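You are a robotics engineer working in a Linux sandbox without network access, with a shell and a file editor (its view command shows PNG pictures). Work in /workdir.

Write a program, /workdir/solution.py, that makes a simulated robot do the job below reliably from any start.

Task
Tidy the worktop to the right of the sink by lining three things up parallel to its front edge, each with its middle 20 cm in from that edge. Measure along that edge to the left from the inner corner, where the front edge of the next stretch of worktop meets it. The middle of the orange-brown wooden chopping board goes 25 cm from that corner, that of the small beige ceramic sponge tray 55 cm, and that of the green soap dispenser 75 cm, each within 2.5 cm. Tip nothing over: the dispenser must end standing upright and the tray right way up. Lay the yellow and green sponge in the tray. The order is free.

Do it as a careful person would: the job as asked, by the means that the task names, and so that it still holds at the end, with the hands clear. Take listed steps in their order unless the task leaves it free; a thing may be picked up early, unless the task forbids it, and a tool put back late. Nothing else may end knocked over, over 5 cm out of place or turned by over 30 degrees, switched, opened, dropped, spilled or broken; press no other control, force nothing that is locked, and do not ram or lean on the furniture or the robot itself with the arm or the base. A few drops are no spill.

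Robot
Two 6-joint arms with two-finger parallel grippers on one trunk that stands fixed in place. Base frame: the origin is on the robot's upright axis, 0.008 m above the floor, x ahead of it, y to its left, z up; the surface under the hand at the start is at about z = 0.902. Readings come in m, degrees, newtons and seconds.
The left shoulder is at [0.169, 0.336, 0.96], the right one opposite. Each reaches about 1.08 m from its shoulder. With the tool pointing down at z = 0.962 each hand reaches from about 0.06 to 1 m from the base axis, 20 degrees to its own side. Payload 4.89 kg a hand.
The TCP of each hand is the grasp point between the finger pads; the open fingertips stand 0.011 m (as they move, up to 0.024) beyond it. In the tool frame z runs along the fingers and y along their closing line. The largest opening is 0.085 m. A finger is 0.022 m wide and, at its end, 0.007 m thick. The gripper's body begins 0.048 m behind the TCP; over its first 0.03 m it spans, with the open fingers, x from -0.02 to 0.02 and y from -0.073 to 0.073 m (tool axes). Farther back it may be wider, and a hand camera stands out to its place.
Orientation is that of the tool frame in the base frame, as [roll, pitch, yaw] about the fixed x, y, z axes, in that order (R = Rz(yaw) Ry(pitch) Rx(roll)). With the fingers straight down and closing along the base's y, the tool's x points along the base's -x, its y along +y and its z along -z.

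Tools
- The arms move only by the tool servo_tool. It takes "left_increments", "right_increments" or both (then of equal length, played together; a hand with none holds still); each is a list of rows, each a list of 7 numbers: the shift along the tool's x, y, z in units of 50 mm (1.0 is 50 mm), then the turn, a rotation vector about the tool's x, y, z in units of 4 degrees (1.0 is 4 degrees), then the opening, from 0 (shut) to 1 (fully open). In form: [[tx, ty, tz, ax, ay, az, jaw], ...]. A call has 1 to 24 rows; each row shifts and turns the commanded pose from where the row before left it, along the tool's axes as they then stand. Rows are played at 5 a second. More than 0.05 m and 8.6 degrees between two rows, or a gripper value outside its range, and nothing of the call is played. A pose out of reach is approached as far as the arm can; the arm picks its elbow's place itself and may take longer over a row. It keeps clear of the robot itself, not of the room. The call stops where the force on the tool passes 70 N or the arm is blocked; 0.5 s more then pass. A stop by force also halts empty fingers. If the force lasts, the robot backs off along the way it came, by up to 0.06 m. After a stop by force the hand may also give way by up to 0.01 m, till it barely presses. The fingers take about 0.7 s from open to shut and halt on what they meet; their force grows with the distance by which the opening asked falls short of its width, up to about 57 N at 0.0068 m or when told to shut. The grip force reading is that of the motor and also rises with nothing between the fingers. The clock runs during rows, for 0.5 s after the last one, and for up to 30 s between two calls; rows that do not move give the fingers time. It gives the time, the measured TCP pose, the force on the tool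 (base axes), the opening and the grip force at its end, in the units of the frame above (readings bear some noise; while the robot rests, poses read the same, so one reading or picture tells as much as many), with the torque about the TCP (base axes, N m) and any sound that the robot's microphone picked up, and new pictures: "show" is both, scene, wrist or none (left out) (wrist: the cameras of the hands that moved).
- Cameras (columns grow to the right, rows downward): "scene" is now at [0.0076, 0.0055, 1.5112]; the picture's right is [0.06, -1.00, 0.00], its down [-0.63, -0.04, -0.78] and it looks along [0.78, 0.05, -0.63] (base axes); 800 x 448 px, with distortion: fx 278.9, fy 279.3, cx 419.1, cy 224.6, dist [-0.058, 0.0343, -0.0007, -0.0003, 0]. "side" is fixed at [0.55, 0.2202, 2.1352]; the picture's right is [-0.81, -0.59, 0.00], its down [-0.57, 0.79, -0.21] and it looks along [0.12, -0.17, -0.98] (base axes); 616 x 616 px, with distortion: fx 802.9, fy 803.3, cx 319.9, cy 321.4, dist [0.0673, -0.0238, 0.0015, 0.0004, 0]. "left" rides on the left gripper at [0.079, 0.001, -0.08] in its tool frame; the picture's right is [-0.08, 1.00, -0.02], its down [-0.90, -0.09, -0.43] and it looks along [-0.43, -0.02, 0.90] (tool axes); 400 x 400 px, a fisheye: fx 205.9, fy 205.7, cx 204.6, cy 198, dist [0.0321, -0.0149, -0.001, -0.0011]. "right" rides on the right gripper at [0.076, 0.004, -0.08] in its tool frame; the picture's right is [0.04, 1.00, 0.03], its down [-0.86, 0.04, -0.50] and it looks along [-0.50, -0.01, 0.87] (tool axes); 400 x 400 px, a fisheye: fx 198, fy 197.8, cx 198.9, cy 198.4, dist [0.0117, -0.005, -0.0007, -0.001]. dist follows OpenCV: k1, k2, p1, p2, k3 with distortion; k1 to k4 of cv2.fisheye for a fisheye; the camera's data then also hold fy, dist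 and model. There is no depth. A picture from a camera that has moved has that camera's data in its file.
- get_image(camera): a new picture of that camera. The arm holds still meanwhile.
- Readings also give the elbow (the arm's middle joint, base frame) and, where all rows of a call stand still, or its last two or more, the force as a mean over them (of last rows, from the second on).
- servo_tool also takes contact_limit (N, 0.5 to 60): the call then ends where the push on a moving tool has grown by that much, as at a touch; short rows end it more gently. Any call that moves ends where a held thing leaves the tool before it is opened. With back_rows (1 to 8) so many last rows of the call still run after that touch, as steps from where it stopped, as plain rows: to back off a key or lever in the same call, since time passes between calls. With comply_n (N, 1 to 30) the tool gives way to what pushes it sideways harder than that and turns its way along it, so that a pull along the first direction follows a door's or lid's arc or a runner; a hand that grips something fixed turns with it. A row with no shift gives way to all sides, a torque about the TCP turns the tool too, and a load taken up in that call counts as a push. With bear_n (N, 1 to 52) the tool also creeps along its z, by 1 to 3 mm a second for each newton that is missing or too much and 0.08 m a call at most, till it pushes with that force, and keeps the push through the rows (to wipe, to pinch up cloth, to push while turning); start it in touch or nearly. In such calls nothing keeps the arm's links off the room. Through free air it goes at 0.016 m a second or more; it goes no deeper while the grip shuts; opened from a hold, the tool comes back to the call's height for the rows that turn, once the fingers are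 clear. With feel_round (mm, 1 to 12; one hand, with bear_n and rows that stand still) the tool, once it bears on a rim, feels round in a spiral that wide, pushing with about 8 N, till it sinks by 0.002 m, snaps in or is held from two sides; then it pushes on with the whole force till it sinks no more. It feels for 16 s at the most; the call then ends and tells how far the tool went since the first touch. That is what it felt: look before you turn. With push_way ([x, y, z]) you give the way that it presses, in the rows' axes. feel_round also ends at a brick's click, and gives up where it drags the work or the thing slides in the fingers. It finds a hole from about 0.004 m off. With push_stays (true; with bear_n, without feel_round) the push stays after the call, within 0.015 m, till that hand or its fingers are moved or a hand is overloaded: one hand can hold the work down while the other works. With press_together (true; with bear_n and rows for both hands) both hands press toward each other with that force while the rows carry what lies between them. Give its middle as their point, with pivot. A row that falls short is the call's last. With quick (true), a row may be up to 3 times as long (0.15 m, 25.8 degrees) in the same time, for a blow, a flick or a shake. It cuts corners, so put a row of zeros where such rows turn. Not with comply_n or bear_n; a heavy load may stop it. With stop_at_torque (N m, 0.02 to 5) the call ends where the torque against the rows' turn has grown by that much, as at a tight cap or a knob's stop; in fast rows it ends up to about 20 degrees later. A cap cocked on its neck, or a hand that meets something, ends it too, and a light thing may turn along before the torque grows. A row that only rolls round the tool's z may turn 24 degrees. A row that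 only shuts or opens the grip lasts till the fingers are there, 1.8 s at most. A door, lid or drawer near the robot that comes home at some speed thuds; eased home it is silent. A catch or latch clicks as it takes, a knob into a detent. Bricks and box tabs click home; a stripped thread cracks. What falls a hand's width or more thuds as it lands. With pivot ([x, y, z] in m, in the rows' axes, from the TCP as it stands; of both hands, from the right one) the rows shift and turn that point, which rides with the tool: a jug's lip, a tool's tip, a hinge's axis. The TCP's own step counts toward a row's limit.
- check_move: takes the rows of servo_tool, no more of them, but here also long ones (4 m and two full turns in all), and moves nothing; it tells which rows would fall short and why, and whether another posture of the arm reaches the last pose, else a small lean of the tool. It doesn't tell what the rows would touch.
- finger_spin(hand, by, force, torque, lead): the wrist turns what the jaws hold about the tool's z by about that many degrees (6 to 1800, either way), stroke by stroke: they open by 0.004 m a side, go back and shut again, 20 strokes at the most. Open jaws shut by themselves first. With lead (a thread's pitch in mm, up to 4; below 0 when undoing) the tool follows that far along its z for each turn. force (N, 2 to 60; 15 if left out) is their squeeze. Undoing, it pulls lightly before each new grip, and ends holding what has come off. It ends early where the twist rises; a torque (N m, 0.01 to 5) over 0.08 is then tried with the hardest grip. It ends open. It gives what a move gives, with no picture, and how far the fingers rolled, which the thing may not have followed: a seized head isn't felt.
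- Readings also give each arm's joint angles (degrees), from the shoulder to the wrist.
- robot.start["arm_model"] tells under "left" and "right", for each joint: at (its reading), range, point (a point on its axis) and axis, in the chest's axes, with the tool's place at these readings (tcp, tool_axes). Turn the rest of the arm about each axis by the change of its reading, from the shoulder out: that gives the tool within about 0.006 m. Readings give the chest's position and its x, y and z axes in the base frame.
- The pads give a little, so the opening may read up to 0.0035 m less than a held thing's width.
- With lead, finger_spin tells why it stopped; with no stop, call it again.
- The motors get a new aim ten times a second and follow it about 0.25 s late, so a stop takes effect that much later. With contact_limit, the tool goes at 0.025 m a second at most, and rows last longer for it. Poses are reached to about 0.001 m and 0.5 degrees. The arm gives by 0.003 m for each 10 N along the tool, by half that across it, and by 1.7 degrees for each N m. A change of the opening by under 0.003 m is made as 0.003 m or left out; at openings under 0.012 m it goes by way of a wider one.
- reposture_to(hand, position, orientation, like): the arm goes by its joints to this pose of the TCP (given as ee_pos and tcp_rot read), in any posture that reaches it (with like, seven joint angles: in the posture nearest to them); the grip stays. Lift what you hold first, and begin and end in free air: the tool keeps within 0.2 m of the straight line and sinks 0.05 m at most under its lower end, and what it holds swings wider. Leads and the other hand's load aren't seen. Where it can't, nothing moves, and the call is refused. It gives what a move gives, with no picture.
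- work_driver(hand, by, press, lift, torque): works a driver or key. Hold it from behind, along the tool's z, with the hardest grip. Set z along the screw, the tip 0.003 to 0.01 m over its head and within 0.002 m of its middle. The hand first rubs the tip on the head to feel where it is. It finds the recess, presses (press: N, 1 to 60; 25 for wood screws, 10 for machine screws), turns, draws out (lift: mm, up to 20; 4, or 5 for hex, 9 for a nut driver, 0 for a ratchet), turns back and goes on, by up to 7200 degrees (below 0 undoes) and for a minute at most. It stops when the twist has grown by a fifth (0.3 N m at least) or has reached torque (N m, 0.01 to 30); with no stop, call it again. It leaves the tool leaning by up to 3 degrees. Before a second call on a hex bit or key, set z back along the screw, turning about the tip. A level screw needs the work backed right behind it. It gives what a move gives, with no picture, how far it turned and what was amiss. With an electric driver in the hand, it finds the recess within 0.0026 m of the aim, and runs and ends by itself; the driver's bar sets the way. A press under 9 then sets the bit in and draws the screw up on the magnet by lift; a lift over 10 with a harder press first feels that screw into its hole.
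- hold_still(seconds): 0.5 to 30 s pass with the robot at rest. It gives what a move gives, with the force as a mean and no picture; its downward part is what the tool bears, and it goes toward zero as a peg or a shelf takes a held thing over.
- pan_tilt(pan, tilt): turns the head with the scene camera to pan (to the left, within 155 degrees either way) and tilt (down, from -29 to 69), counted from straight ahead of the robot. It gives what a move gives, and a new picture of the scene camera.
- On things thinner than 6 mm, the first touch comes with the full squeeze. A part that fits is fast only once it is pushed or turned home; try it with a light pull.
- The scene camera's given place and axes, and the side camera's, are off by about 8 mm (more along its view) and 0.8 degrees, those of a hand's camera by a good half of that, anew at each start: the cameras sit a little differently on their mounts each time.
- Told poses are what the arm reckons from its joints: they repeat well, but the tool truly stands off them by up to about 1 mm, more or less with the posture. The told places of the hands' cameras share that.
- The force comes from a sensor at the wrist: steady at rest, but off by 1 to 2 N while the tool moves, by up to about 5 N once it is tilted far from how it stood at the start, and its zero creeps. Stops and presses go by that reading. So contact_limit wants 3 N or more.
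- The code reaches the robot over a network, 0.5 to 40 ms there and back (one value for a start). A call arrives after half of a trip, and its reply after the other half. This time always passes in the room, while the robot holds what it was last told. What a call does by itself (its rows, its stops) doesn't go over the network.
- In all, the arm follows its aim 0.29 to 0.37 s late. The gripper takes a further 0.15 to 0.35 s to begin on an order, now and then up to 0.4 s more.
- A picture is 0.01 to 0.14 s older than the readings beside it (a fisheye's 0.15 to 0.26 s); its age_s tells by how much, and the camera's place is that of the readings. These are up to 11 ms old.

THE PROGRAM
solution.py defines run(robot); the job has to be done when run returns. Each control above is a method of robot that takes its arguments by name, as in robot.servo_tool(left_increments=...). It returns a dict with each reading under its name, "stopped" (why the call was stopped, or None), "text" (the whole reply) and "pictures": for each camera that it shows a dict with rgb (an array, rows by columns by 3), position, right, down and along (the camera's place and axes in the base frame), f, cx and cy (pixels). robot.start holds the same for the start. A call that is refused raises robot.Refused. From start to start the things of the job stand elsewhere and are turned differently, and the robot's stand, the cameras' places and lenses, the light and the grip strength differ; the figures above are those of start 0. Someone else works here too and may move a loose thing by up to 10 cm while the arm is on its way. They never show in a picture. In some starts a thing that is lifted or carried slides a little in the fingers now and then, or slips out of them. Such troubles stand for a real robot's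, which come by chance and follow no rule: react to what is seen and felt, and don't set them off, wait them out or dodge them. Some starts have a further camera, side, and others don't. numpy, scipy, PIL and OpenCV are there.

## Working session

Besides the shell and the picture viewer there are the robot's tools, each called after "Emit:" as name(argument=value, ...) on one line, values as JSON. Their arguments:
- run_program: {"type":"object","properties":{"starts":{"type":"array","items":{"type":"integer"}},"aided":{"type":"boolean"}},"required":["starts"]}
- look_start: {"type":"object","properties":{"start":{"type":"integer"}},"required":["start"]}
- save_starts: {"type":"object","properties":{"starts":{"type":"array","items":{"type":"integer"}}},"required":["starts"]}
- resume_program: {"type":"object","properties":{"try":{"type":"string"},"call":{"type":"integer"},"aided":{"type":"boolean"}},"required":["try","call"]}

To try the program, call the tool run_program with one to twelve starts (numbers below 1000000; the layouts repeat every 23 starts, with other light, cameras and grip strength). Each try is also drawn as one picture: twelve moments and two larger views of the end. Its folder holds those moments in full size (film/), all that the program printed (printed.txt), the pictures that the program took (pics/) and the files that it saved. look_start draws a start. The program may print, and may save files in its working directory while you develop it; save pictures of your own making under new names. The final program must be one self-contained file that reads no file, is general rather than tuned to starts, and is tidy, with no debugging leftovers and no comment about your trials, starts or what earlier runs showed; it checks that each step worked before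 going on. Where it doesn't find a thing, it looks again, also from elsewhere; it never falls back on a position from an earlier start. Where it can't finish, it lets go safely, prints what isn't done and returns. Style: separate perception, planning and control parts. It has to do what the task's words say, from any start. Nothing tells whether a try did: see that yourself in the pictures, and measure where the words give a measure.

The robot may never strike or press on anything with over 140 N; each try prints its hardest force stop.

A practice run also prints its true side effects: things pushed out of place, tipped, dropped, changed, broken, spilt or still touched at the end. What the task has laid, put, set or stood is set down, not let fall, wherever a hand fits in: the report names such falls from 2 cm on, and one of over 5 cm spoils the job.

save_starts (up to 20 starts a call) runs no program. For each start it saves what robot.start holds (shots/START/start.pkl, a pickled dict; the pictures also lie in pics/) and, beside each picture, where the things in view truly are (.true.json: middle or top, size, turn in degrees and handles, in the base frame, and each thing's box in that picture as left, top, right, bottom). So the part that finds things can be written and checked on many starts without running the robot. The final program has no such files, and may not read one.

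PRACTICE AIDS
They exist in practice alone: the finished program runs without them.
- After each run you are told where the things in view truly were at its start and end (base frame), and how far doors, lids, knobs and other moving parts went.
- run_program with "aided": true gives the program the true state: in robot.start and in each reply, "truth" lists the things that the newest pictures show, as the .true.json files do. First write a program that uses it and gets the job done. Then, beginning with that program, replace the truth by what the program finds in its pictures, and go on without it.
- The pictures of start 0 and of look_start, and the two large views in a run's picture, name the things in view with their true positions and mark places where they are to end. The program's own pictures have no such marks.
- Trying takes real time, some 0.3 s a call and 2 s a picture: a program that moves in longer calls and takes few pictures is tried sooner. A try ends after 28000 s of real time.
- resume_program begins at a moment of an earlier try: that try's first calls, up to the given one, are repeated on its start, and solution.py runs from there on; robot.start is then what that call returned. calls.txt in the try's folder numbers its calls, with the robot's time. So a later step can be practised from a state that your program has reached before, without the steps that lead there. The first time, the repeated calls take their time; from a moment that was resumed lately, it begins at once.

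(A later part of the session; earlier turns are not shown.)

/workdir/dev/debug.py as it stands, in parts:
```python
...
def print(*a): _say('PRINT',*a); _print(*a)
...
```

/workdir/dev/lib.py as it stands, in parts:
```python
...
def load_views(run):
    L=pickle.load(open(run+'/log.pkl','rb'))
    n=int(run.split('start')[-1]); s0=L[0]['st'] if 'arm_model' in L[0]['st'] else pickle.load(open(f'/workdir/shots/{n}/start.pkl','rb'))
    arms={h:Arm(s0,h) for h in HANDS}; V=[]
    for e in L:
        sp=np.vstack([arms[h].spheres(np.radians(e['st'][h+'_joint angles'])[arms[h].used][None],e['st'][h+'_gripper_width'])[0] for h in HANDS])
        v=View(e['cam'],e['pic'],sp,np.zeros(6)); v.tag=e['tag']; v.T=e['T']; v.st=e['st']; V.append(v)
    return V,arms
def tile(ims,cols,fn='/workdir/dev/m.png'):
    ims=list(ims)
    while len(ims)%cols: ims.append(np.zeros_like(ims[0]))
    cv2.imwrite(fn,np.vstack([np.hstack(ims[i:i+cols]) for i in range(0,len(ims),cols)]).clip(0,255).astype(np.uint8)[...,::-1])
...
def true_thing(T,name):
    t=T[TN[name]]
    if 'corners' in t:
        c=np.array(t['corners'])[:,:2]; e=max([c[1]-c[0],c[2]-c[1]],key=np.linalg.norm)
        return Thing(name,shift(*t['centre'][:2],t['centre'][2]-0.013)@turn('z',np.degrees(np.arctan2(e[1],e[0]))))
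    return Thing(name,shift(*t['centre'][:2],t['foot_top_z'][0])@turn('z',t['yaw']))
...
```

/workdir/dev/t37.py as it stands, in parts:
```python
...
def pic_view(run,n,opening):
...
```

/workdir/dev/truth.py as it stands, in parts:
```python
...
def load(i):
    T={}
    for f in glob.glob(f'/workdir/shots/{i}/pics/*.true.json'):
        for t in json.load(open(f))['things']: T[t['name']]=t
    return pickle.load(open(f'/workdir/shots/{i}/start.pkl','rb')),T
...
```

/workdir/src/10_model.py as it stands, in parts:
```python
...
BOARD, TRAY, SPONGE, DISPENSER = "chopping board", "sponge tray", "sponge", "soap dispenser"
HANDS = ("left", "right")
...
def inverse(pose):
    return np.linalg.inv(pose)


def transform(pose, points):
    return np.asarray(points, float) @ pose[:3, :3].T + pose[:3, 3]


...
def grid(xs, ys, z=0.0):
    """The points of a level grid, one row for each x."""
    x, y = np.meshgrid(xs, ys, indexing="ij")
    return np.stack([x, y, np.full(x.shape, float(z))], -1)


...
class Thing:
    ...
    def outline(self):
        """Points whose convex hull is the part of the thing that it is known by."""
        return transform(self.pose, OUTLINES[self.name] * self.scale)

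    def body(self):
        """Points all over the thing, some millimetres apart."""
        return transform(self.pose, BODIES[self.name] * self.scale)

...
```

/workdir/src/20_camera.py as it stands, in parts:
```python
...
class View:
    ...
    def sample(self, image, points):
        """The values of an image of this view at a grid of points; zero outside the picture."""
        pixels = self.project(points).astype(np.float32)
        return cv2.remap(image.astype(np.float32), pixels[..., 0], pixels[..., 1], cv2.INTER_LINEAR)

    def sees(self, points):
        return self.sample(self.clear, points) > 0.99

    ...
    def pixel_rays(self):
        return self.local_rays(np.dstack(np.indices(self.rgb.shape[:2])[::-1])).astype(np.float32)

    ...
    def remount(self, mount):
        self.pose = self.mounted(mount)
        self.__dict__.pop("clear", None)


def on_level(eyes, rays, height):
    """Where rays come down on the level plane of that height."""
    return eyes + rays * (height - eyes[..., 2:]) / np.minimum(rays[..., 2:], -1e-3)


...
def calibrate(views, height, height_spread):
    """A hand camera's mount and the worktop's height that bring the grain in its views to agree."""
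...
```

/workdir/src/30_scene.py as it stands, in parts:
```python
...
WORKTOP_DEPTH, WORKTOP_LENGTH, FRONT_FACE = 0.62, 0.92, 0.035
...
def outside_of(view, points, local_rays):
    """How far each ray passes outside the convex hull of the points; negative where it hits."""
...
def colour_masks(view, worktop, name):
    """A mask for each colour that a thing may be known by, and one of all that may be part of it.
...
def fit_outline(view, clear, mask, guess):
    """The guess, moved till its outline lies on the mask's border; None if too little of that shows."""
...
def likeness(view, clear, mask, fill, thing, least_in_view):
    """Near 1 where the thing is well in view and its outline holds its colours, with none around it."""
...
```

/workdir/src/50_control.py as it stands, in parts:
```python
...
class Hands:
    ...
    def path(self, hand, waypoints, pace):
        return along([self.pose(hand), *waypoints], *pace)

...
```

Emit:
run_program(starts=[5001,5003,5005,5007,5009,5011,5013,5015,5017,5019,5021,5023], aided=false)

```text
start 5001: the program ran to its end; ended at 370 s after 266 calls; force stops 0; side effects: none; picture: runs/027_start5001/film.png
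truly, at the start (base frame, m): soap dispenser middle [0.744, 0.256, 1.001], turned 179.0 degrees; sink worktop top [0.455, -0.07, 0.918], turned -94.0 degrees; wooden chopping board middle [0.487, -0.266, 0.926], turned -74.0 degrees; sponge tray middle [0.66, 0.124, 0.931], turned -90.0 degrees; sponge middle [0.83, -0.266, 0.931]; soap dispenser pump middle [0.754, 0.256, 1.106], slid to -0.0 (shut 0.0, open 0.013); whisk middle [0.675, -0.162, 0.932], turned -93.0 degrees
truly, at the end (base frame, m): soap dispenser middle [0.534, 0.137, 1.002], turned 180.0 degrees; sink worktop top [0.455, -0.07, 0.918], turned -94.0 degrees; wooden chopping board middle [0.485, -0.365, 0.926], turned -95.0 degrees; sponge tray middle [0.508, -0.067, 0.931], turned -94.0 degrees; sponge middle [0.509, -0.065, 0.935]; mixer tap spout middle [0.84, 0.703, 1.18], turned to 42.0 degrees (shut 0.0, open 60.0)
truly, parts that move: soap dispenser pump slides from 0 (shut) to 13 (open) mm: -0 at the start, -0 to -0 on the way, -0 at the end; mixer tap spout turns from 0 (shut) to 60 (open) degrees: 42 at the start, 42 to 42 on the way, 42 at the end; worktop socket left switch turns from -10 (shut) to 10 (open) degrees: 10 at the start, 10 to 10 on the way, 10 at the end; worktop socket right switch turns from -10 (shut) to 10 (open) degrees: 10 at the start, 10 to 10 on the way, 10 at the end
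Starting again with the chopping board: it lies elsewhere now
Starting again with the chopping board: it lies elsewhere now
Starting again with the sponge: the tray lies elsewhere now
Everything is in its place.

start 5003: the program ran to its end; ended at 286 s after 203 calls; force stops 0; side effects: none; picture: runs/027_start5003/film.png
truly, at the start (base frame, m): soap dispenser middle [0.9, 0.194, 0.998], turned 86.0 degrees; sink worktop top [0.453, -0.033, 0.915], turned -90.0 degrees; wooden chopping board middle [0.447, -0.162, 0.923], turned -70.0 degrees; sponge tray middle [0.786, 0.021, 0.928], turned -86.0 degrees; sponge middle [0.79, -0.167, 0.928]; whisk middle [0.652, -0.061, 0.929], turned -71.0 degrees; mixer tap spout middle [0.787, 0.762, 1.176], turned to 42.0 degrees (shut 0.0, open 60.0)
truly, at the end (base frame, m): soap dispenser middle [0.504, 0.178, 0.998], turned 86.0 degrees; sink worktop top [0.453, -0.033, 0.915], turned -90.0 degrees; wooden chopping board middle [0.503, -0.324, 0.923], turned -91.0 degrees; sponge tray middle [0.506, -0.023, 0.928], turned -90.0 degrees; sponge middle [0.506, -0.022, 0.932]; soap dispenser pump middle [0.504, 0.168, 1.103], slid to -0.0 (shut 0.0, open 0.013); mixer tap spout middle [0.787, 0.762, 1.176], turned to 42.0 degrees (shut 0.0, open 60.0); glass worktop saver middle [0.22, -0.792, 0.917], turned -90.0 degrees
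truly, parts that move: mixer tap spout turns from 0 (shut) to 60 (open) degrees: 42 at the start, 42 to 42 on the way, 42 at the end; worktop socket left switch turns from -10 (shut) to 10 (open) degrees: 10 at the start, 10 to 10 on the way, 10 at the end; worktop socket right switch turns from -10 (shut) to 10 (open) degrees: 10 at the start, 10 to 10 on the way, 10 at the end; soap dispenser pump slides from 0 (shut) to 13 (open) mm: -0 at the start, -0 to -0 on the way, -0 at the end; air fryer heat dial turns from 0 (shut) to 240 (open) degrees: 0 at the start, 0 to 0 on the way, 0 at the end
Everything is in its place.

start 5005: the program ran to its end; ended at 262 s after 195 calls; force stops 0; side effects: none; picture: runs/027_start5005/film.png
truly, at the start (base frame, m): soap dispenser middle [0.921, 0.185, 0.989], turned 154.0 degrees; sink worktop top [0.524, -0.133, 0.906], turned -93.0 degrees; wooden chopping board middle [0.494, -0.211, 0.914], turned -73.0 degrees; sponge tray middle [0.707, 0.118, 0.919], turned -89.0 degrees; sponge middle [0.816, 0.046, 0.919]; whisk middle [0.731, -0.241, 0.92], turned -39.0 degrees
truly, at the end (base frame, m): soap dispenser middle [0.59, 0.074, 0.99], turned 157.0 degrees; sink worktop top [0.524, -0.133, 0.906], turned -93.0 degrees; wooden chopping board middle [0.565, -0.424, 0.914], turned -93.0 degrees; sponge tray middle [0.578, -0.125, 0.919], turned -91.0 degrees; sponge middle [0.579, -0.127, 0.923]
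truly, parts that move: worktop socket left switch turns from -10 (shut) to 10 (open) degrees: 10 at the start, 10 to 10 on the way, 10 at the end; worktop socket right switch turns from -10 (shut) to 10 (open) degrees: 10 at the start, 10 to 10 on the way, 10 at the end; soap dispenser pump slides from 0 (shut) to 13 (open) mm: -0 at the start, -0 to -0 on the way, -0 at the end; baking cupboard door turns from 0 (shut) to 100 (open) degrees: 0 at the start, 0 to 0 on the way, 0 at the end; air fryer heat dial turns from 0 (shut) to 240 (open) degrees: 0 at the start, 0 to 0 on the way, 0 at the end
Everything is in its place.

start 5007: the program ran to its end; ended at 360 s after 270 calls; force stops 0; side effects: none; picture: runs/027_start5007/film.png
truly, at the start (base frame, m): soap dispenser middle [0.901, 0.353, 0.999], turned 116.0 degrees; sink worktop top [0.505, -0.035, 0.916], turned -84.0 degrees; wooden chopping board middle [0.517, -0.244, 0.924], turned -64.0 degrees; sponge tray middle [0.808, 0.195, 0.928], turned -80.0 degrees; sponge middle [0.915, 0.044, 0.929]; soap dispenser pump middle [0.905, 0.345, 1.104], slid to -0.0 (shut 0.0, open 0.013)
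truly, at the end (base frame, m): soap dispenser middle [0.531, 0.177, 0.999], turned 121.0 degrees; sink worktop top [0.505, -0.035, 0.916], turned -84.0 degrees; wooden chopping board middle [0.585, -0.319, 0.924], turned -85.0 degrees; sponge tray middle [0.551, -0.02, 0.928], turned -85.0 degrees; sponge middle [0.551, -0.02, 0.933]; mixer tap spout middle [0.753, 0.791, 1.177], turned to 42.0 degrees (shut 0.0, open 60.0); soap dispenser pump middle [0.536, 0.169, 1.104], slid to -0.0 (shut 0.0, open 0.013); glass worktop saver middle [0.354, -0.814, 0.918], turned -84.0 degrees
truly, parts that move: soap dispenser pump slides from 0 (shut) to 13 (open) mm: -0 at the start, -0 to -0 on the way, -0 at the end; mixer tap spout turns from 0 (shut) to 60 (open) degrees: 42 at the start, 42 to 42 on the way, 42 at the end; worktop socket left switch turns from -10 (shut) to 10 (open) degrees: 10 at the start, 10 to 10 on the way, 10 at the end; worktop socket right switch turns from -10 (shut) to 10 (open) degrees: 10 at the start, 10 to 10 on the way, 10 at the end; air fryer heat dial turns from 0 (shut) to 240 (open) degrees: 0 at the start, 0 to 0 on the way, 0 at the end; tap lever turns from 0 (shut) to 40 (open) degrees: 0 at the start, 0 to 0 on the way, 0 at the end
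Everything is in its place.

start 5009: the program ran to its end; ended at 327 s after 248 calls; force stops 0; side effects: none; picture: runs/027_start5009/film.png
truly, at the start (base frame, m): soap dispenser middle [0.799, 0.224, 0.992], turned 0.0 degrees; sink worktop top [0.472, -0.082, 0.908], turned -94.0 degrees; wooden chopping board middle [0.434, -0.294, 0.917], turned -74.0 degrees; sponge tray middle [0.678, 0.15, 0.921], turned -90.0 degrees; sponge middle [0.901, -0.046, 0.921]; whisk middle [0.743, -0.136, 0.922], turned -40.0 degrees
truly, at the end (base frame, m): soap dispenser middle [0.539, 0.124, 0.992], turned 2.0 degrees; sink worktop top [0.472, -0.082, 0.908], turned -94.0 degrees; wooden chopping board middle [0.505, -0.376, 0.917], turned -94.0 degrees; sponge tray middle [0.528, -0.075, 0.921], turned -94.0 degrees; sponge middle [0.528, -0.074, 0.925]
truly, parts that move: worktop socket left switch turns from -10 (shut) to 10 (open) degrees: 10 at the start, 10 to 10 on the way, 10 at the end; worktop socket right switch turns from -10 (shut) to 10 (open) degrees: 10 at the start, 10 to 10 on the way, 10 at the end; soap dispenser pump slides from 0 (shut) to 13 (open) mm: -0 at the start, -0 to -0 on the way, -0 at the end
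Starting again with the chopping board: it lies elsewhere now
Everything is in its place.

start 5011: the program ran to its end; ended at 278 s after 198 calls; force stops 0; side effects: none; picture: runs/027_start5011/film.png
truly, at the start (base frame, m): soap dispenser middle [0.765, 0.24, 0.998], turned 146.0 degrees; sink worktop top [0.506, -0.075, 0.914], turned -90.0 degrees; wooden chopping board middle [0.583, -0.132, 0.923], turned -70.0 degrees; sponge tray middle [0.657, 0.121, 0.927], turned -86.0 degrees; sponge middle [0.888, 0.148, 0.927]; soap dispenser pump middle [0.773, 0.235, 1.103], slid to -0.0 (shut 0.0, open 0.013); whisk middle [0.775, -0.135, 0.929], turned -41.0 degrees
truly, at the end (base frame, m): soap dispenser middle [0.552, 0.137, 0.998], turned 147.0 degrees; sink worktop top [0.506, -0.075, 0.914], turned -90.0 degrees; wooden chopping board middle [0.559, -0.363, 0.923], turned -90.0 degrees; sponge tray middle [0.557, -0.063, 0.927], turned -89.0 degrees; sponge middle [0.558, -0.062, 0.931]; mixer tap spout middle [0.836, 0.722, 1.176], turned to 42.0 degrees (shut 0.0, open 60.0)
truly, parts that move: soap dispenser pump slides from 0 (shut) to 13 (open) mm: -0 at the start, -0 to -0 on the way, -0 at the end; mixer tap spout turns from 0 (shut) to 60 (open) degrees: 42 at the start, 42 to 42 on the way, 42 at the end; worktop socket left switch turns from -10 (shut) to 10 (open) degrees: 10 at the start, 10 to 10 on the way, 10 at the end; worktop socket right switch turns from -10 (shut) to 10 (open) degrees: 10 at the start, 10 to 10 on the way, 10 at the end; air fryer heat dial turns from 0 (shut) to 240 (open) degrees: 0 at the start, 0 to 0 on the way, 0 at the end
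Everything is in its place.

start 5013: the program ran to its end; ended at 284 s after 208 calls; force stops 0; side effects: none; picture: runs/027_start5013/film.png
truly, at the start (base frame, m): soap dispenser middle [0.794, 0.26, 0.986], turned 35.0 degrees; sink worktop top [0.39, -0.068, 0.902], turned -88.0 degrees; wooden chopping board middle [0.394, -0.191, 0.911], turned -68.0 degrees; sponge tray middle [0.574, 0.206, 0.915], turned -84.0 degrees; sponge middle [0.737, -0.046, 0.915]; soap dispenser pump middle [0.786, 0.254, 1.091], slid to -0.0 (shut 0.0, open 0.013); whisk middle [0.629, -0.077, 0.917], turned -100.0 degrees
truly, at the end (base frame, m): soap dispenser middle [0.434, 0.145, 0.986], turned 39.0 degrees; sink worktop top [0.39, -0.068, 0.902], turned -88.0 degrees; wooden chopping board middle [0.449, -0.356, 0.911], turned -89.0 degrees; sponge tray middle [0.444, -0.055, 0.915], turned -89.0 degrees; sponge middle [0.443, -0.057, 0.919]; soap dispenser pump middle [0.427, 0.139, 1.091], slid to -0.0 (shut 0.0, open 0.013); mixer tap spout middle [0.699, 0.738, 1.164], turned to 42.0 degrees (shut 0.0, open 60.0); dish brush middle [0.774, 0.512, 0.924], turned -77.0 degrees
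truly, parts that move: soap dispenser pump slides from 0 (shut) to 13 (open) mm: -0 at the start, -0 to -0 on the way, -0 at the end; mixer tap spout turns from 0 (shut) to 60 (open) degrees: 42 at the start, 42 to 42 on the way, 42 at the end; tap lever turns from 0 (shut) to 40 (open) degrees: 0 at the start, 0 to 0 on the way, 0 at the end; worktop socket left switch turns from -10 (shut) to 10 (open) degrees: 10 at the start, 10 to 10 on the way, 10 at the end; worktop socket right switch turns from -10 (shut) to 10 (open) degrees: 10 at the start, 10 to 10 on the way, 10 at the end; air fryer heat dial turns from 0 (shut) to 240 (open) degrees: 0 at the start, 0 to 0 on the way, 0 at the end
Everything is in its place.

start 5015: the program ran to its end; ended at 1041 s after 614 calls; force stops 0; side effects: soap tray stands propped on something; picture: runs/027_start5015/film.png
truly, at the start (base frame, m): soap dispenser middle [0.804, 0.283, 1.001], turned -65.0 degrees; sink worktop top [0.541, -0.074, 0.918], turned -85.0 degrees; wooden chopping board middle [0.588, -0.151, 0.926], turned -65.0 degrees; sponge tray middle [0.765, 0.144, 0.93], turned -81.0 degrees; sponge middle [0.896, 0.014, 0.931]; whisk middle [0.82, -0.151, 0.931], turned -61.0 degrees
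truly, at the end (base frame, m): soap dispenser middle [0.572, 0.138, 1.001], turned -65.0 degrees; sink worktop top [0.541, -0.074, 0.918], turned -85.0 degrees; wooden chopping board middle [0.588, -0.151, 0.926], turned -65.0 degrees; sponge tray middle [0.456, -0.128, 0.942], turned 106.0 degrees; sponge middle [0.791, 0.217, 0.931]; mixer tap spout middle [0.809, 0.746, 1.179], turned to 42.0 degrees (shut 0.0, open 60.0); soap dispenser pump middle [0.568, 0.147, 1.106], slid to -0.0 (shut 0.0, open 0.013); glass worktop saver middle [0.372, -0.85, 0.92], turned -85.0 degrees
truly, parts that move: mixer tap spout turns from 0 (shut) to 60 (open) degrees: 42 at the start, 42 to 42 on the way, 42 at the end; worktop socket left switch turns from -10 (shut) to 10 (open) degrees: 10 at the start, 10 to 10 on the way, 10 at the end; worktop socket right switch turns from -10 (shut) to 10 (open) degrees: 10 at the start, 10 to 10 on the way, 10 at the end; soap dispenser pump slides from 0 (shut) to 13 (open) mm: -0 at the start, -0 to -0 on the way, -0 at the end
Starting again with the chopping board: it doesn't show where it was
Starting again with the chopping board: it doesn't show where it was
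Starting again with the chopping board: it doesn't show where it was
Starting again with the chopping board: it doesn't show where it was
Starting again with the chopping board: it doesn't show where it was
Starting again with the chopping board: it doesn't show where it was
Starting again with the chopping board: it doesn't show where it was
Starting again with the chopping board: it doesn't show where it was
Starting again with the sponge tray: it doesn't show in the fingers
Starting again with the sponge: the tray lies elsewhere now
Starting again with the sponge: the tray lies elsewhere now
Starting again with the sponge: the tray lies elsewhere now
Starting again with the sponge tray: it lies elsewhere now
Starting again with the sponge tray: it doesn't show where it was
Starting again with the sponge tray: it doesn't show where it was
Starting again with the sponge tray: it doesn't show where it was
Starting again with the sponge tray: it doesn't show where it was
Starting again with the sponge tray: it doesn't show where it was
Starting again with the sponge tray: it doesn't show where it was
Not done: chopping board, sponge tray, sponge

start 5017: the program ran to its end; ended at 303 s after 222 calls; force stops 0; side effects: none; picture: runs/027_start5017/film.png
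truly, at the start (base frame, m): soap dispenser middle [0.811, 0.11, 0.99], turned 80.0 degrees; sink worktop top [0.458, -0.12, 0.906], turned -97.0 degrees; wooden chopping board middle [0.417, -0.183, 0.915], turned -77.0 degrees; sponge tray middle [0.654, 0.098, 0.919], turned -93.0 degrees; sponge middle [0.81, -0.203, 0.919]; worktop socket left switch middle [0.892, -0.524, 1.134], turned to 10.0 degrees (shut -10.0, open 10.0); worktop socket right switch middle [0.889, -0.546, 1.134], turned to 10.0 degrees (shut -10.0, open 10.0); whisk middle [0.659, -0.138, 0.922], turned -101.0 degrees; soap dispenser pump middle [0.809, 0.1, 1.095], slid to -0.0 (shut 0.0, open 0.013)
truly, at the end (base frame, m): soap dispenser middle [0.529, 0.082, 0.99], turned 82.0 degrees; sink worktop top [0.458, -0.12, 0.906], turned -97.0 degrees; wooden chopping board middle [0.478, -0.415, 0.915], turned -97.0 degrees; sponge tray middle [0.51, -0.117, 0.919], turned -97.0 degrees; sponge middle [0.51, -0.117, 0.923]
truly, parts that move: worktop socket left switch turns from -10 (shut) to 10 (open) degrees: 10 at the start, 10 to 10 on the way, 10 at the end; worktop socket right switch turns from -10 (shut) to 10 (open) degrees: 10 at the start, 10 to 10 on the way, 10 at the end; soap dispenser pump slides from 0 (shut) to 13 (open) mm: -0 at the start, -0 to -0 on the way, -0 at the end; baking cupboard door turns from 0 (shut) to 100 (open) degrees: 0 at the start, 0 to 0 on the way, 0 at the end
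Starting again with the sponge tray: it slipped out of the fingers
Everything is in its place.

start 5019: the program ran to its end; ended at 283 s after 207 calls; force stops 0; side effects: none; picture: runs/027_start5019/film.png
truly, at the start (base frame, m): soap dispenser middle [0.869, 0.211, 0.996], turned -5.0 degrees; sink worktop top [0.467, -0.057, 0.912], turned -93.0 degrees; wooden chopping board middle [0.494, -0.28, 0.921], turned -73.0 degrees; sponge tray middle [0.687, 0.178, 0.925], turned -89.0 degrees; sponge middle [0.861, -0.075, 0.925]; whisk middle [0.75, -0.105, 0.927], turned -43.0 degrees
truly, at the end (base frame, m): soap dispenser middle [0.527, 0.151, 0.996], turned -2.0 degrees; sink worktop top [0.467, -0.057, 0.912], turned -93.0 degrees; wooden chopping board middle [0.504, -0.347, 0.921], turned -93.0 degrees; sponge tray middle [0.516, -0.049, 0.925], turned -92.0 degrees; sponge middle [0.516, -0.063, 0.929]; soap dispenser pump middle [0.517, 0.152, 1.1], slid to -0.0 (shut 0.0, open 0.013); air fryer heat dial middle [0.484, -0.929, 1.147], turned to 0.0 degrees (shut 0.0, open 240.0)
truly, parts that move: mixer tap spout turns from 0 (shut) to 60 (open) degrees: 42 at the start, 42 to 42 on the way, 42 at the end; worktop socket left switch turns from -10 (shut) to 10 (open) degrees: 10 at the start, 10 to 10 on the way, 10 at the end; worktop socket right switch turns from -10 (shut) to 10 (open) degrees: 10 at the start, 10 to 10 on the way, 10 at the end; soap dispenser pump slides from 0 (shut) to 13 (open) mm: -0 at the start, -0 to -0 on the way, -0 at the end; air fryer heat dial turns from 0 (shut) to 240 (open) degrees: 0 at the start, 0 to 0 on the way, 0 at the end
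Everything is in its place.

start 5021: the program ran to its end; ended at 286 s after 201 calls; force stops 0; side effects: none; picture: runs/027_start5021/film.png
truly, at the start (base frame, m): soap dispenser middle [0.813, 0.339, 0.998], turned -71.0 degrees; sink worktop top [0.442, -0.028, 0.915], turned -89.0 degrees; wooden chopping board middle [0.524, -0.131, 0.923], turned -69.0 degrees; sponge tray middle [0.627, 0.247, 0.928], turned -85.0 degrees; sponge middle [0.85, 0.017, 0.928]; whisk middle [0.707, -0.028, 0.929], turned -124.0 degrees; soap dispenser pump middle [0.81, 0.349, 1.103], slid to -0.0 (shut 0.0, open 0.013); worktop socket left switch middle [0.929, -0.367, 1.142], turned to 10.0 degrees (shut -10.0, open 10.0)
truly, at the end (base frame, m): soap dispenser middle [0.489, 0.179, 0.998], turned -76.0 degrees; sink worktop top [0.442, -0.028, 0.915], turned -89.0 degrees; wooden chopping board middle [0.502, -0.319, 0.923], turned -89.0 degrees; sponge tray middle [0.496, -0.018, 0.928], turned -89.0 degrees; sponge middle [0.496, -0.023, 0.932]; soap dispenser pump middle [0.486, 0.189, 1.103], slid to -0.0 (shut 0.0, open 0.013); mixer tap spout middle [0.753, 0.777, 1.176], turned to 42.0 degrees (shut 0.0, open 60.0); air fryer heat dial middle [0.525, -0.896, 1.149], turned to 0.0 degrees (shut 0.0, open 240.0); glass worktop saver middle [0.231, -0.793, 0.917], turned -89.0 degrees
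truly, parts that move: soap dispenser pump slides from 0 (shut) to 13 (open) mm: -0 at the start, -0 to -0 on the way, -0 at the end; worktop socket left switch turns from -10 (shut) to 10 (open) degrees: 10 at the start, 10 to 10 on the way, 10 at the end; mixer tap spout turns from 0 (shut) to 60 (open) degrees: 42 at the start, 42 to 42 on the way, 42 at the end; worktop socket right switch turns from -10 (shut) to 10 (open) degrees: 10 at the start, 10 to 10 on the way, 10 at the end; air fryer heat dial turns from 0 (shut) to 240 (open) degrees: 0 at the start, 0 to 0 on the way, 0 at the end; tap lever turns from 0 (shut) to 40 (open) degrees: 0 at the start, 0 to 0 on the way, 0 at the end
Everything is in its place.

start 5023: the program ran to its end; ended at 288 s after 196 calls; force stops 0; side effects: none; picture: runs/027_start5023/film.png
truly, at the start (base frame, m): soap dispenser middle [0.881, 0.126, 0.996], turned -30.0 degrees; sink worktop top [0.467, -0.084, 0.913], turned -96.0 degrees; wooden chopping board middle [0.42, -0.126, 0.921], turned -76.0 degrees; sponge tray middle [0.843, -0.042, 0.926], turned -92.0 degrees; sponge middle [0.775, -0.308, 0.926]; whisk middle [0.718, -0.105, 0.927], turned -72.0 degrees; worktop socket left switch middle [0.902, -0.487, 1.14], turned to 10.0 degrees (shut -10.0, open 10.0); worktop socket right switch middle [0.9, -0.509, 1.14], turned to 10.0 degrees (shut -10.0, open 10.0)
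truly, at the end (base frame, m): soap dispenser middle [0.546, 0.119, 0.996], turned -26.0 degrees; sink worktop top [0.467, -0.084, 0.913], turned -96.0 degrees; wooden chopping board middle [0.484, -0.378, 0.921], turned -97.0 degrees; sponge tray middle [0.519, -0.08, 0.926], turned -97.0 degrees; sponge middle [0.519, -0.078, 0.93]
truly, parts that move: worktop socket left switch turns from -10 (shut) to 10 (open) degrees: 10 at the start, 10 to 10 on the way, 10 at the end; worktop socket right switch turns from -10 (shut) to 10 (open) degrees: 10 at the start, 10 to 10 on the way, 10 at the end; soap dispenser pump slides from 0 (shut) to 13 (open) mm: -0 at the start, -0 to -0 on the way, -0 at the end; baking cupboard door turns from 0 (shut) to 100 (open) degrees: 0 at the start, 0 to 0 on the way, 0 at the end
Everything is in its place.
```

Emit:
save_starts(starts=[5015,5001,5007,5009])

```text
shots/5015: start.pkl, pics/000_scene.true.json, pics/000_right.true.json, pics/000_left.true.json, pics/000_side.true.json
shots/5001: start.pkl, pics/000_scene.true.json, pics/000_right.true.json, pics/000_left.true.json, pics/000_side.true.json
shots/5007: start.pkl, pics/000_scene.true.json, pics/000_right.true.json, pics/000_left.true.json, pics/000_side.true.json
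shots/5009: start.pkl, pics/000_scene.true.json, pics/000_right.true.json, pics/000_left.true.json, pics/000_side.true.json
```

```bash
cd /workdir && cat > dev/pm.py <<'E'
import cv2,numpy as np,glob,os,sys
run,lo,hi,cols,size=sys.argv[1],*map(int,sys.argv[2:6])
fs=[f for f in sorted(glob.glob(f'runs/{run}/pics/*.png')) if lo<=int(os.path.basename(f)[:3])<=hi]
ims=[]
for f in fs:
    im=cv2.imread(f)[::-1,::-1].copy(); cv2.putText(im,os.path.basename(f)[:-4],(5,20),0,.7,(0,255,255),2); ims.append(cv2.resize(im,(size,size)))
while len(ims)%cols: ims.append(0*ims[0])
cv2.imwrite('dev/m.png',np.vstack([np.hstack(ims[i:i+cols]) for i in range(0,len(ims),cols)]))
E
python dev/pm.py 027_start5015 5 100 6 230
```

```text
(no output)
```

View /workdir/dev/m.png

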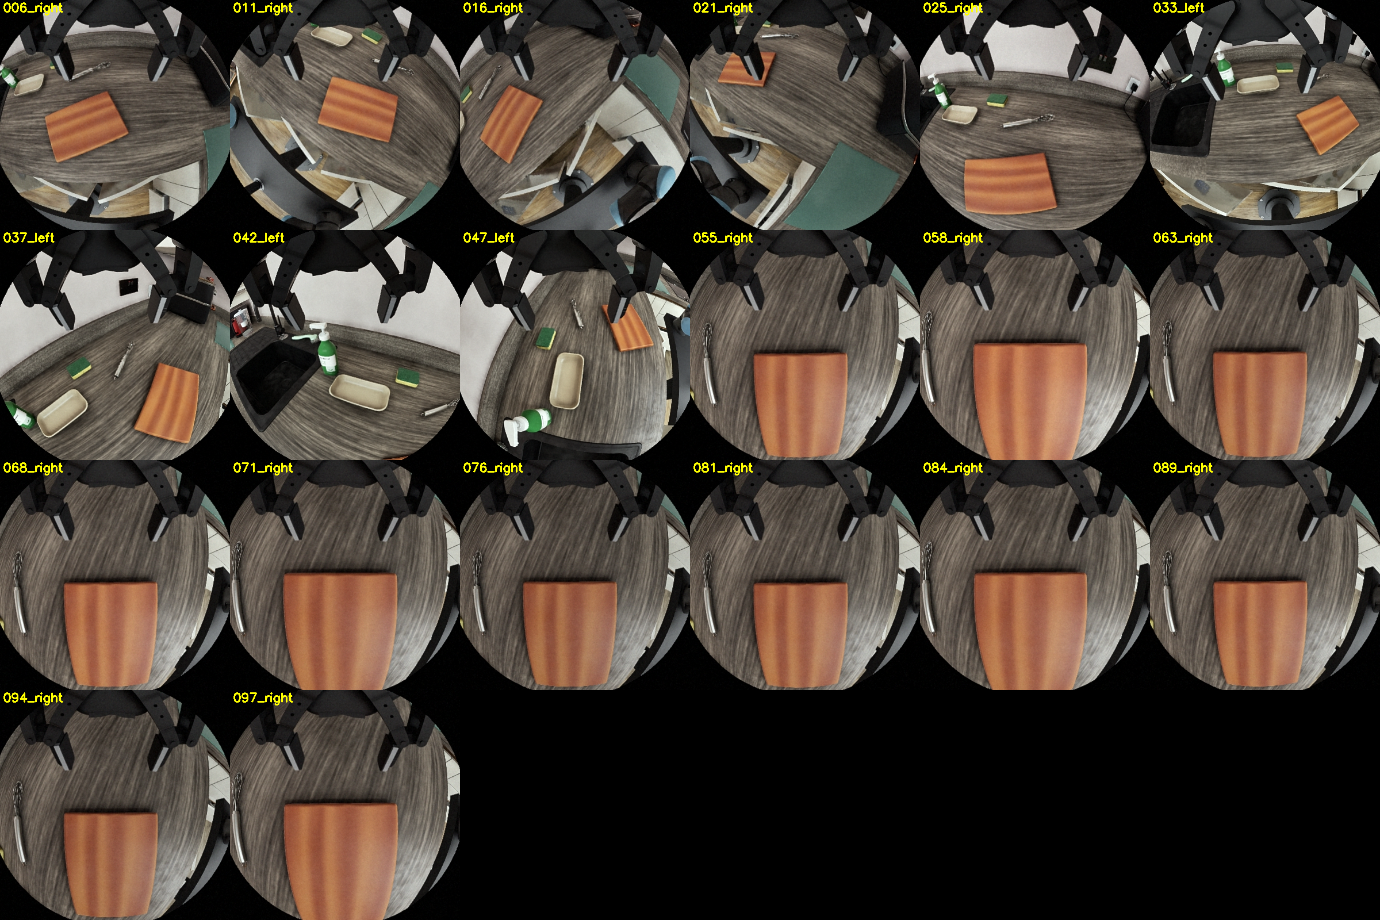

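```bash
cd /workdir && cat > dev/t42.py <<'E'
exec(open('/workdir/dev/t37.py').read().split("if __name__")[0])
def run_mounts(run):
    fn=f'/tmp/mount_{run}.pkl'
    if os.path.exists(fn): return pickle.load(open(fn,'rb'))
    M={}
    for h in HANDS:
        ns=[os.path.basename(f)[:-4] for f in sorted(glob.glob(f'runs/{run}/pics/0[0-4]*_{h}.png'))][1:]
        vs=[pic_view(run,n,.085) for n in ns]; z=vs[0][1][2,3]; vs=[v[0] for v in vs]
        for it in range(2):
            M[h]=calibrate(vs,z,0.0005)[0]
            for v in vs: v.remount(M[h])
    pickle.dump(M,open(fn,'wb')); return M
def overlay(v,W,guess,tag):
    masks,fill=colour_masks(v,W,guess.name); m=masks[0]&v.clear; im=v.rgb.copy(); im[~v.clear]//=3; im[m&~ndimage.binary_erosion(m)]=(255,0,255)
    th=fit_outline(v,v.clear,m,guess); o=outside_of(v,th.outline(),v.pixel_rays); inner=v.clear&(o<-.001); around=v.clear&(o>.002)&(o<.01); im[np.abs(o)<.0004]=(255,255,0); im[inner&~fill]=(0,120,255)
    print(tag,'fill %.2f mask %.2f around %.2f inview %.2f scale %.2f'%(fill[inner].mean(),m[inner].mean(),m[around].mean(),v.sample(v.clear,th.body()[None,::5]).mean(),th.scale),'score %.2f'%likeness(v,v.clear,m,fill,th,.35),'off',np.round(1000*(th.place-guess.place)[:2]))
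    return im[::-1,::-1]
if __name__=='__main__':
  ims=[]
  for a in sys.argv[1:]:
    run,ns=a.split(':')
    for n in ns.split(','):
        v,W,T=pic_view(run,n,.085); v.remount(run_mounts(run)[v.camera]); ims.append(overlay(v,W,true_thing(T,BOARD),run+' '+n))
        top = transform(W, grid(np.arange(0.02, WORKTOP_DEPTH, 0.01), np.arange(0, WORKTOP_LENGTH, 0.01)))
        sh=v.sample(v.log_rgb,top); bare=v.sees(top)&(np.ptp(sh,axis=2)<.8); print('  grey',np.exp(np.median(sh[bare],0))-6)
  tile(ims,4)
E
python dev/t42.py 027_start5015:006_right,055_right,058_right,033_left
```

```text
027_start5015 006_right fill 1.00 mask 1.00 around 0.00 inview 1.00 scale 0.99 score 1.00 off [-0. -2.]
  grey [93.3648 84.755  75.3504]
027_start5015 055_right fill 0.73 mask 0.73 around 0.00 inview 1.00 scale 0.98 score 0.73 off [ 2. -3.]
  grey [101.9635  92.0536  80.4736]
027_start5015 058_right fill 0.71 mask 0.71 around 0.01 inview 0.97 scale 0.96 score 0.70 off [ 5. -5.]
  grey [112.357  101.6791  87.4669]
027_start5015 033_left fill 1.00 mask 1.00 around 0.00 inview 1.00 scale 0.99 score 1.00 off [-1.  1.]
  grey [97.8733 90.7141 78.5036]
```

View /workdir/dev/m.png

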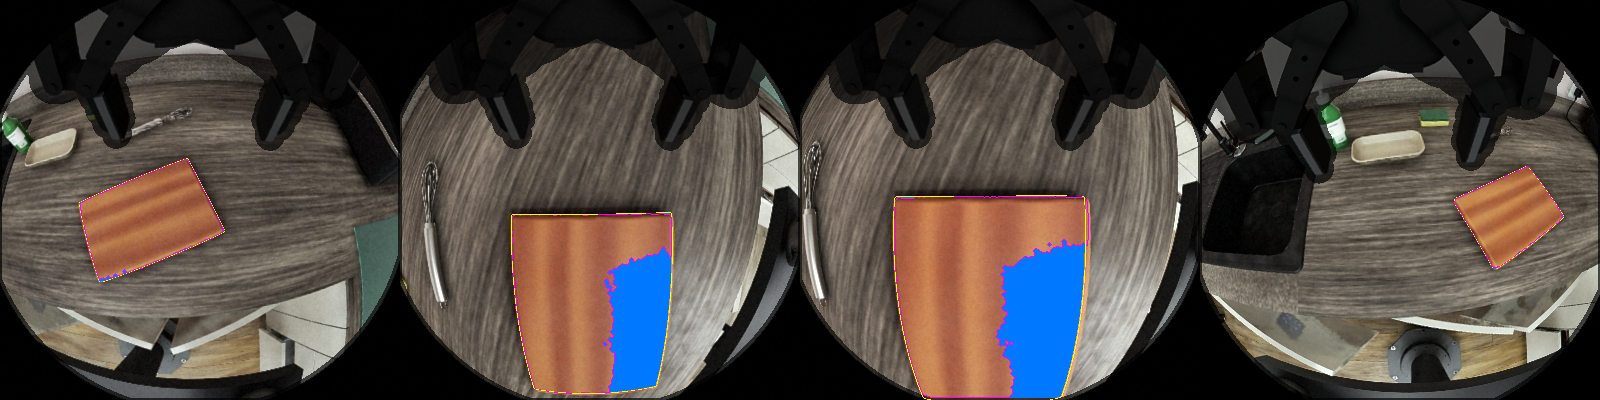

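```bash
cd /workdir && cat > dev/t43.py <<'E'
exec(open('/workdir/dev/t42.py').read().split("if __name__=='__main__':\n  ims=[]\n  for a")[0])
def rel(v,W):
    top = transform(W, grid(np.arange(0.02, WORKTOP_DEPTH, 0.01), np.arange(0, WORKTOP_LENGTH, 0.01)))
    sh=v.sample(v.log_rgb,top); bare=v.sees(top)&(np.ptp(sh,axis=2)<.8)
    r,g,b=np.moveaxis(v.log_rgb-np.median(sh[bare],0),2,0); return np.dstack([r-g,r-b,g])
def stats(v,W,things):
    F=rel(v,W); O={n:outside_of(v,t.body(),v.pixel_rays) for n,t in things.items()}; out={}
    for n in (BOARD,TRAY):
        if n not in O: continue
        m=v.clear&(O[n]<-.012)
        for k in O:
            if k!=n: m&=O[k]>.01
        if m.sum()>1500: out[n]=np.percentile(F[m],[2,50,98],axis=0)
    cam=inverse(W)@v.pose; p=on_level(cam[:3,3],v.pixel_rays@cam[:3,:3].T,0); m=v.clear&(p[...,0]>.01)&(p[...,0]<.55)&(p[...,1]>.15)&(p[...,1]<.88)
    for k in O: m&=O[k]>.012
    if m.sum()>3000 and len(O)==4: out['top']=np.percentile(F[m],[1,50,99],axis=0)
    return out
R=[]
for run in sorted(glob.glob('runs/01[2-9]*')+glob.glob('runs/02*')):
    if not os.path.exists(run+'/log.pkl'): continue
    L=pickle.load(open(run+'/log.pkl','rb'))
    if not L or 'things' not in L[0]: continue
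    V,arms=load_views(run); M={h:[e['mount'] for e in L if e['cam']==h][-1] for h in {e['cam'] for e in L}}
    for i,v in list(enumerate(V))[:26:2]:
        v.remount(M[v.camera]); R.append((run,i,stats(v,L[-1]['worktop'],{n:true_thing(v.T,n) for n in TN if TN[n] in v.T})))
for k in (BOARD,TRAY,'top'):
    a=np.array([r[2][k] for r in R if k in r[2]]); print(k,len(a))
    for j,f in enumerate(('r-g','r-b','g')): print('  ',f,'low tail',np.percentile(a[:,0,j],[1,5,50]).round(2),'median',np.percentile(a[:,1,j],[1,50,99]).round(2),'high tail',np.percentile(a[:,2,j],[50,95,99]).round(2))
v,W,T=pic_view('027_start5015','058_right',.085); v.remount(run_mounts('027_start5015')['right']); print(stats(v,W,{BOARD:true_thing(T,BOARD)}))
E
timeout 570 python dev/t43.py
```

```text
chopping board 356
   r-g low tail [0.16 0.21 0.33] median [0.31 0.43 0.57] high tail [0.54 0.67 0.71]
   r-b low tail [0.3  0.37 0.67] median [0.67 0.97 1.35] high tail [1.16 1.58 1.69]
   g low tail [-0.59 -0.43 -0.05] median [-0.09  0.22  0.45] high tail [0.46 0.64 0.71]
sponge tray 181
   r-g low tail [-0.09 -0.08 -0.04] median [-0.02  0.03  0.13] high tail [0.1  0.16 0.22]
   r-b low tail [-0.15 -0.11 -0.  ] median [0.05 0.14 0.24] high tail [0.26 0.39 0.46]
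   g low tail [-0.17 -0.11  0.14] median [0.26 0.61 0.84] high tail [0.8  1.04 1.07]
top 463
   r-g low tail [-0.12 -0.1  -0.07] median [-0.02 -0.    0.04] high tail [0.06 0.1  0.13]
   r-b low tail [-0.23 -0.21 -0.14] median [-0.05 -0.01  0.02] high tail [0.08 0.16 0.21]
   g low tail [-1.35 -1.   -0.53] median [-0.16  0.03  0.15] high tail [0.54 0.77 0.83]
{'chopping board': array([[ 0.1955,  0.2254, -0.1019],
       [ 0.3313,  0.5203,  0.1872],
       [ 0.4759,  0.6719,  0.4017]])}
```

```bash
cd /workdir && python dev/pm.py 027_start5001 50 215 10 150
```

```text
(no output)
```

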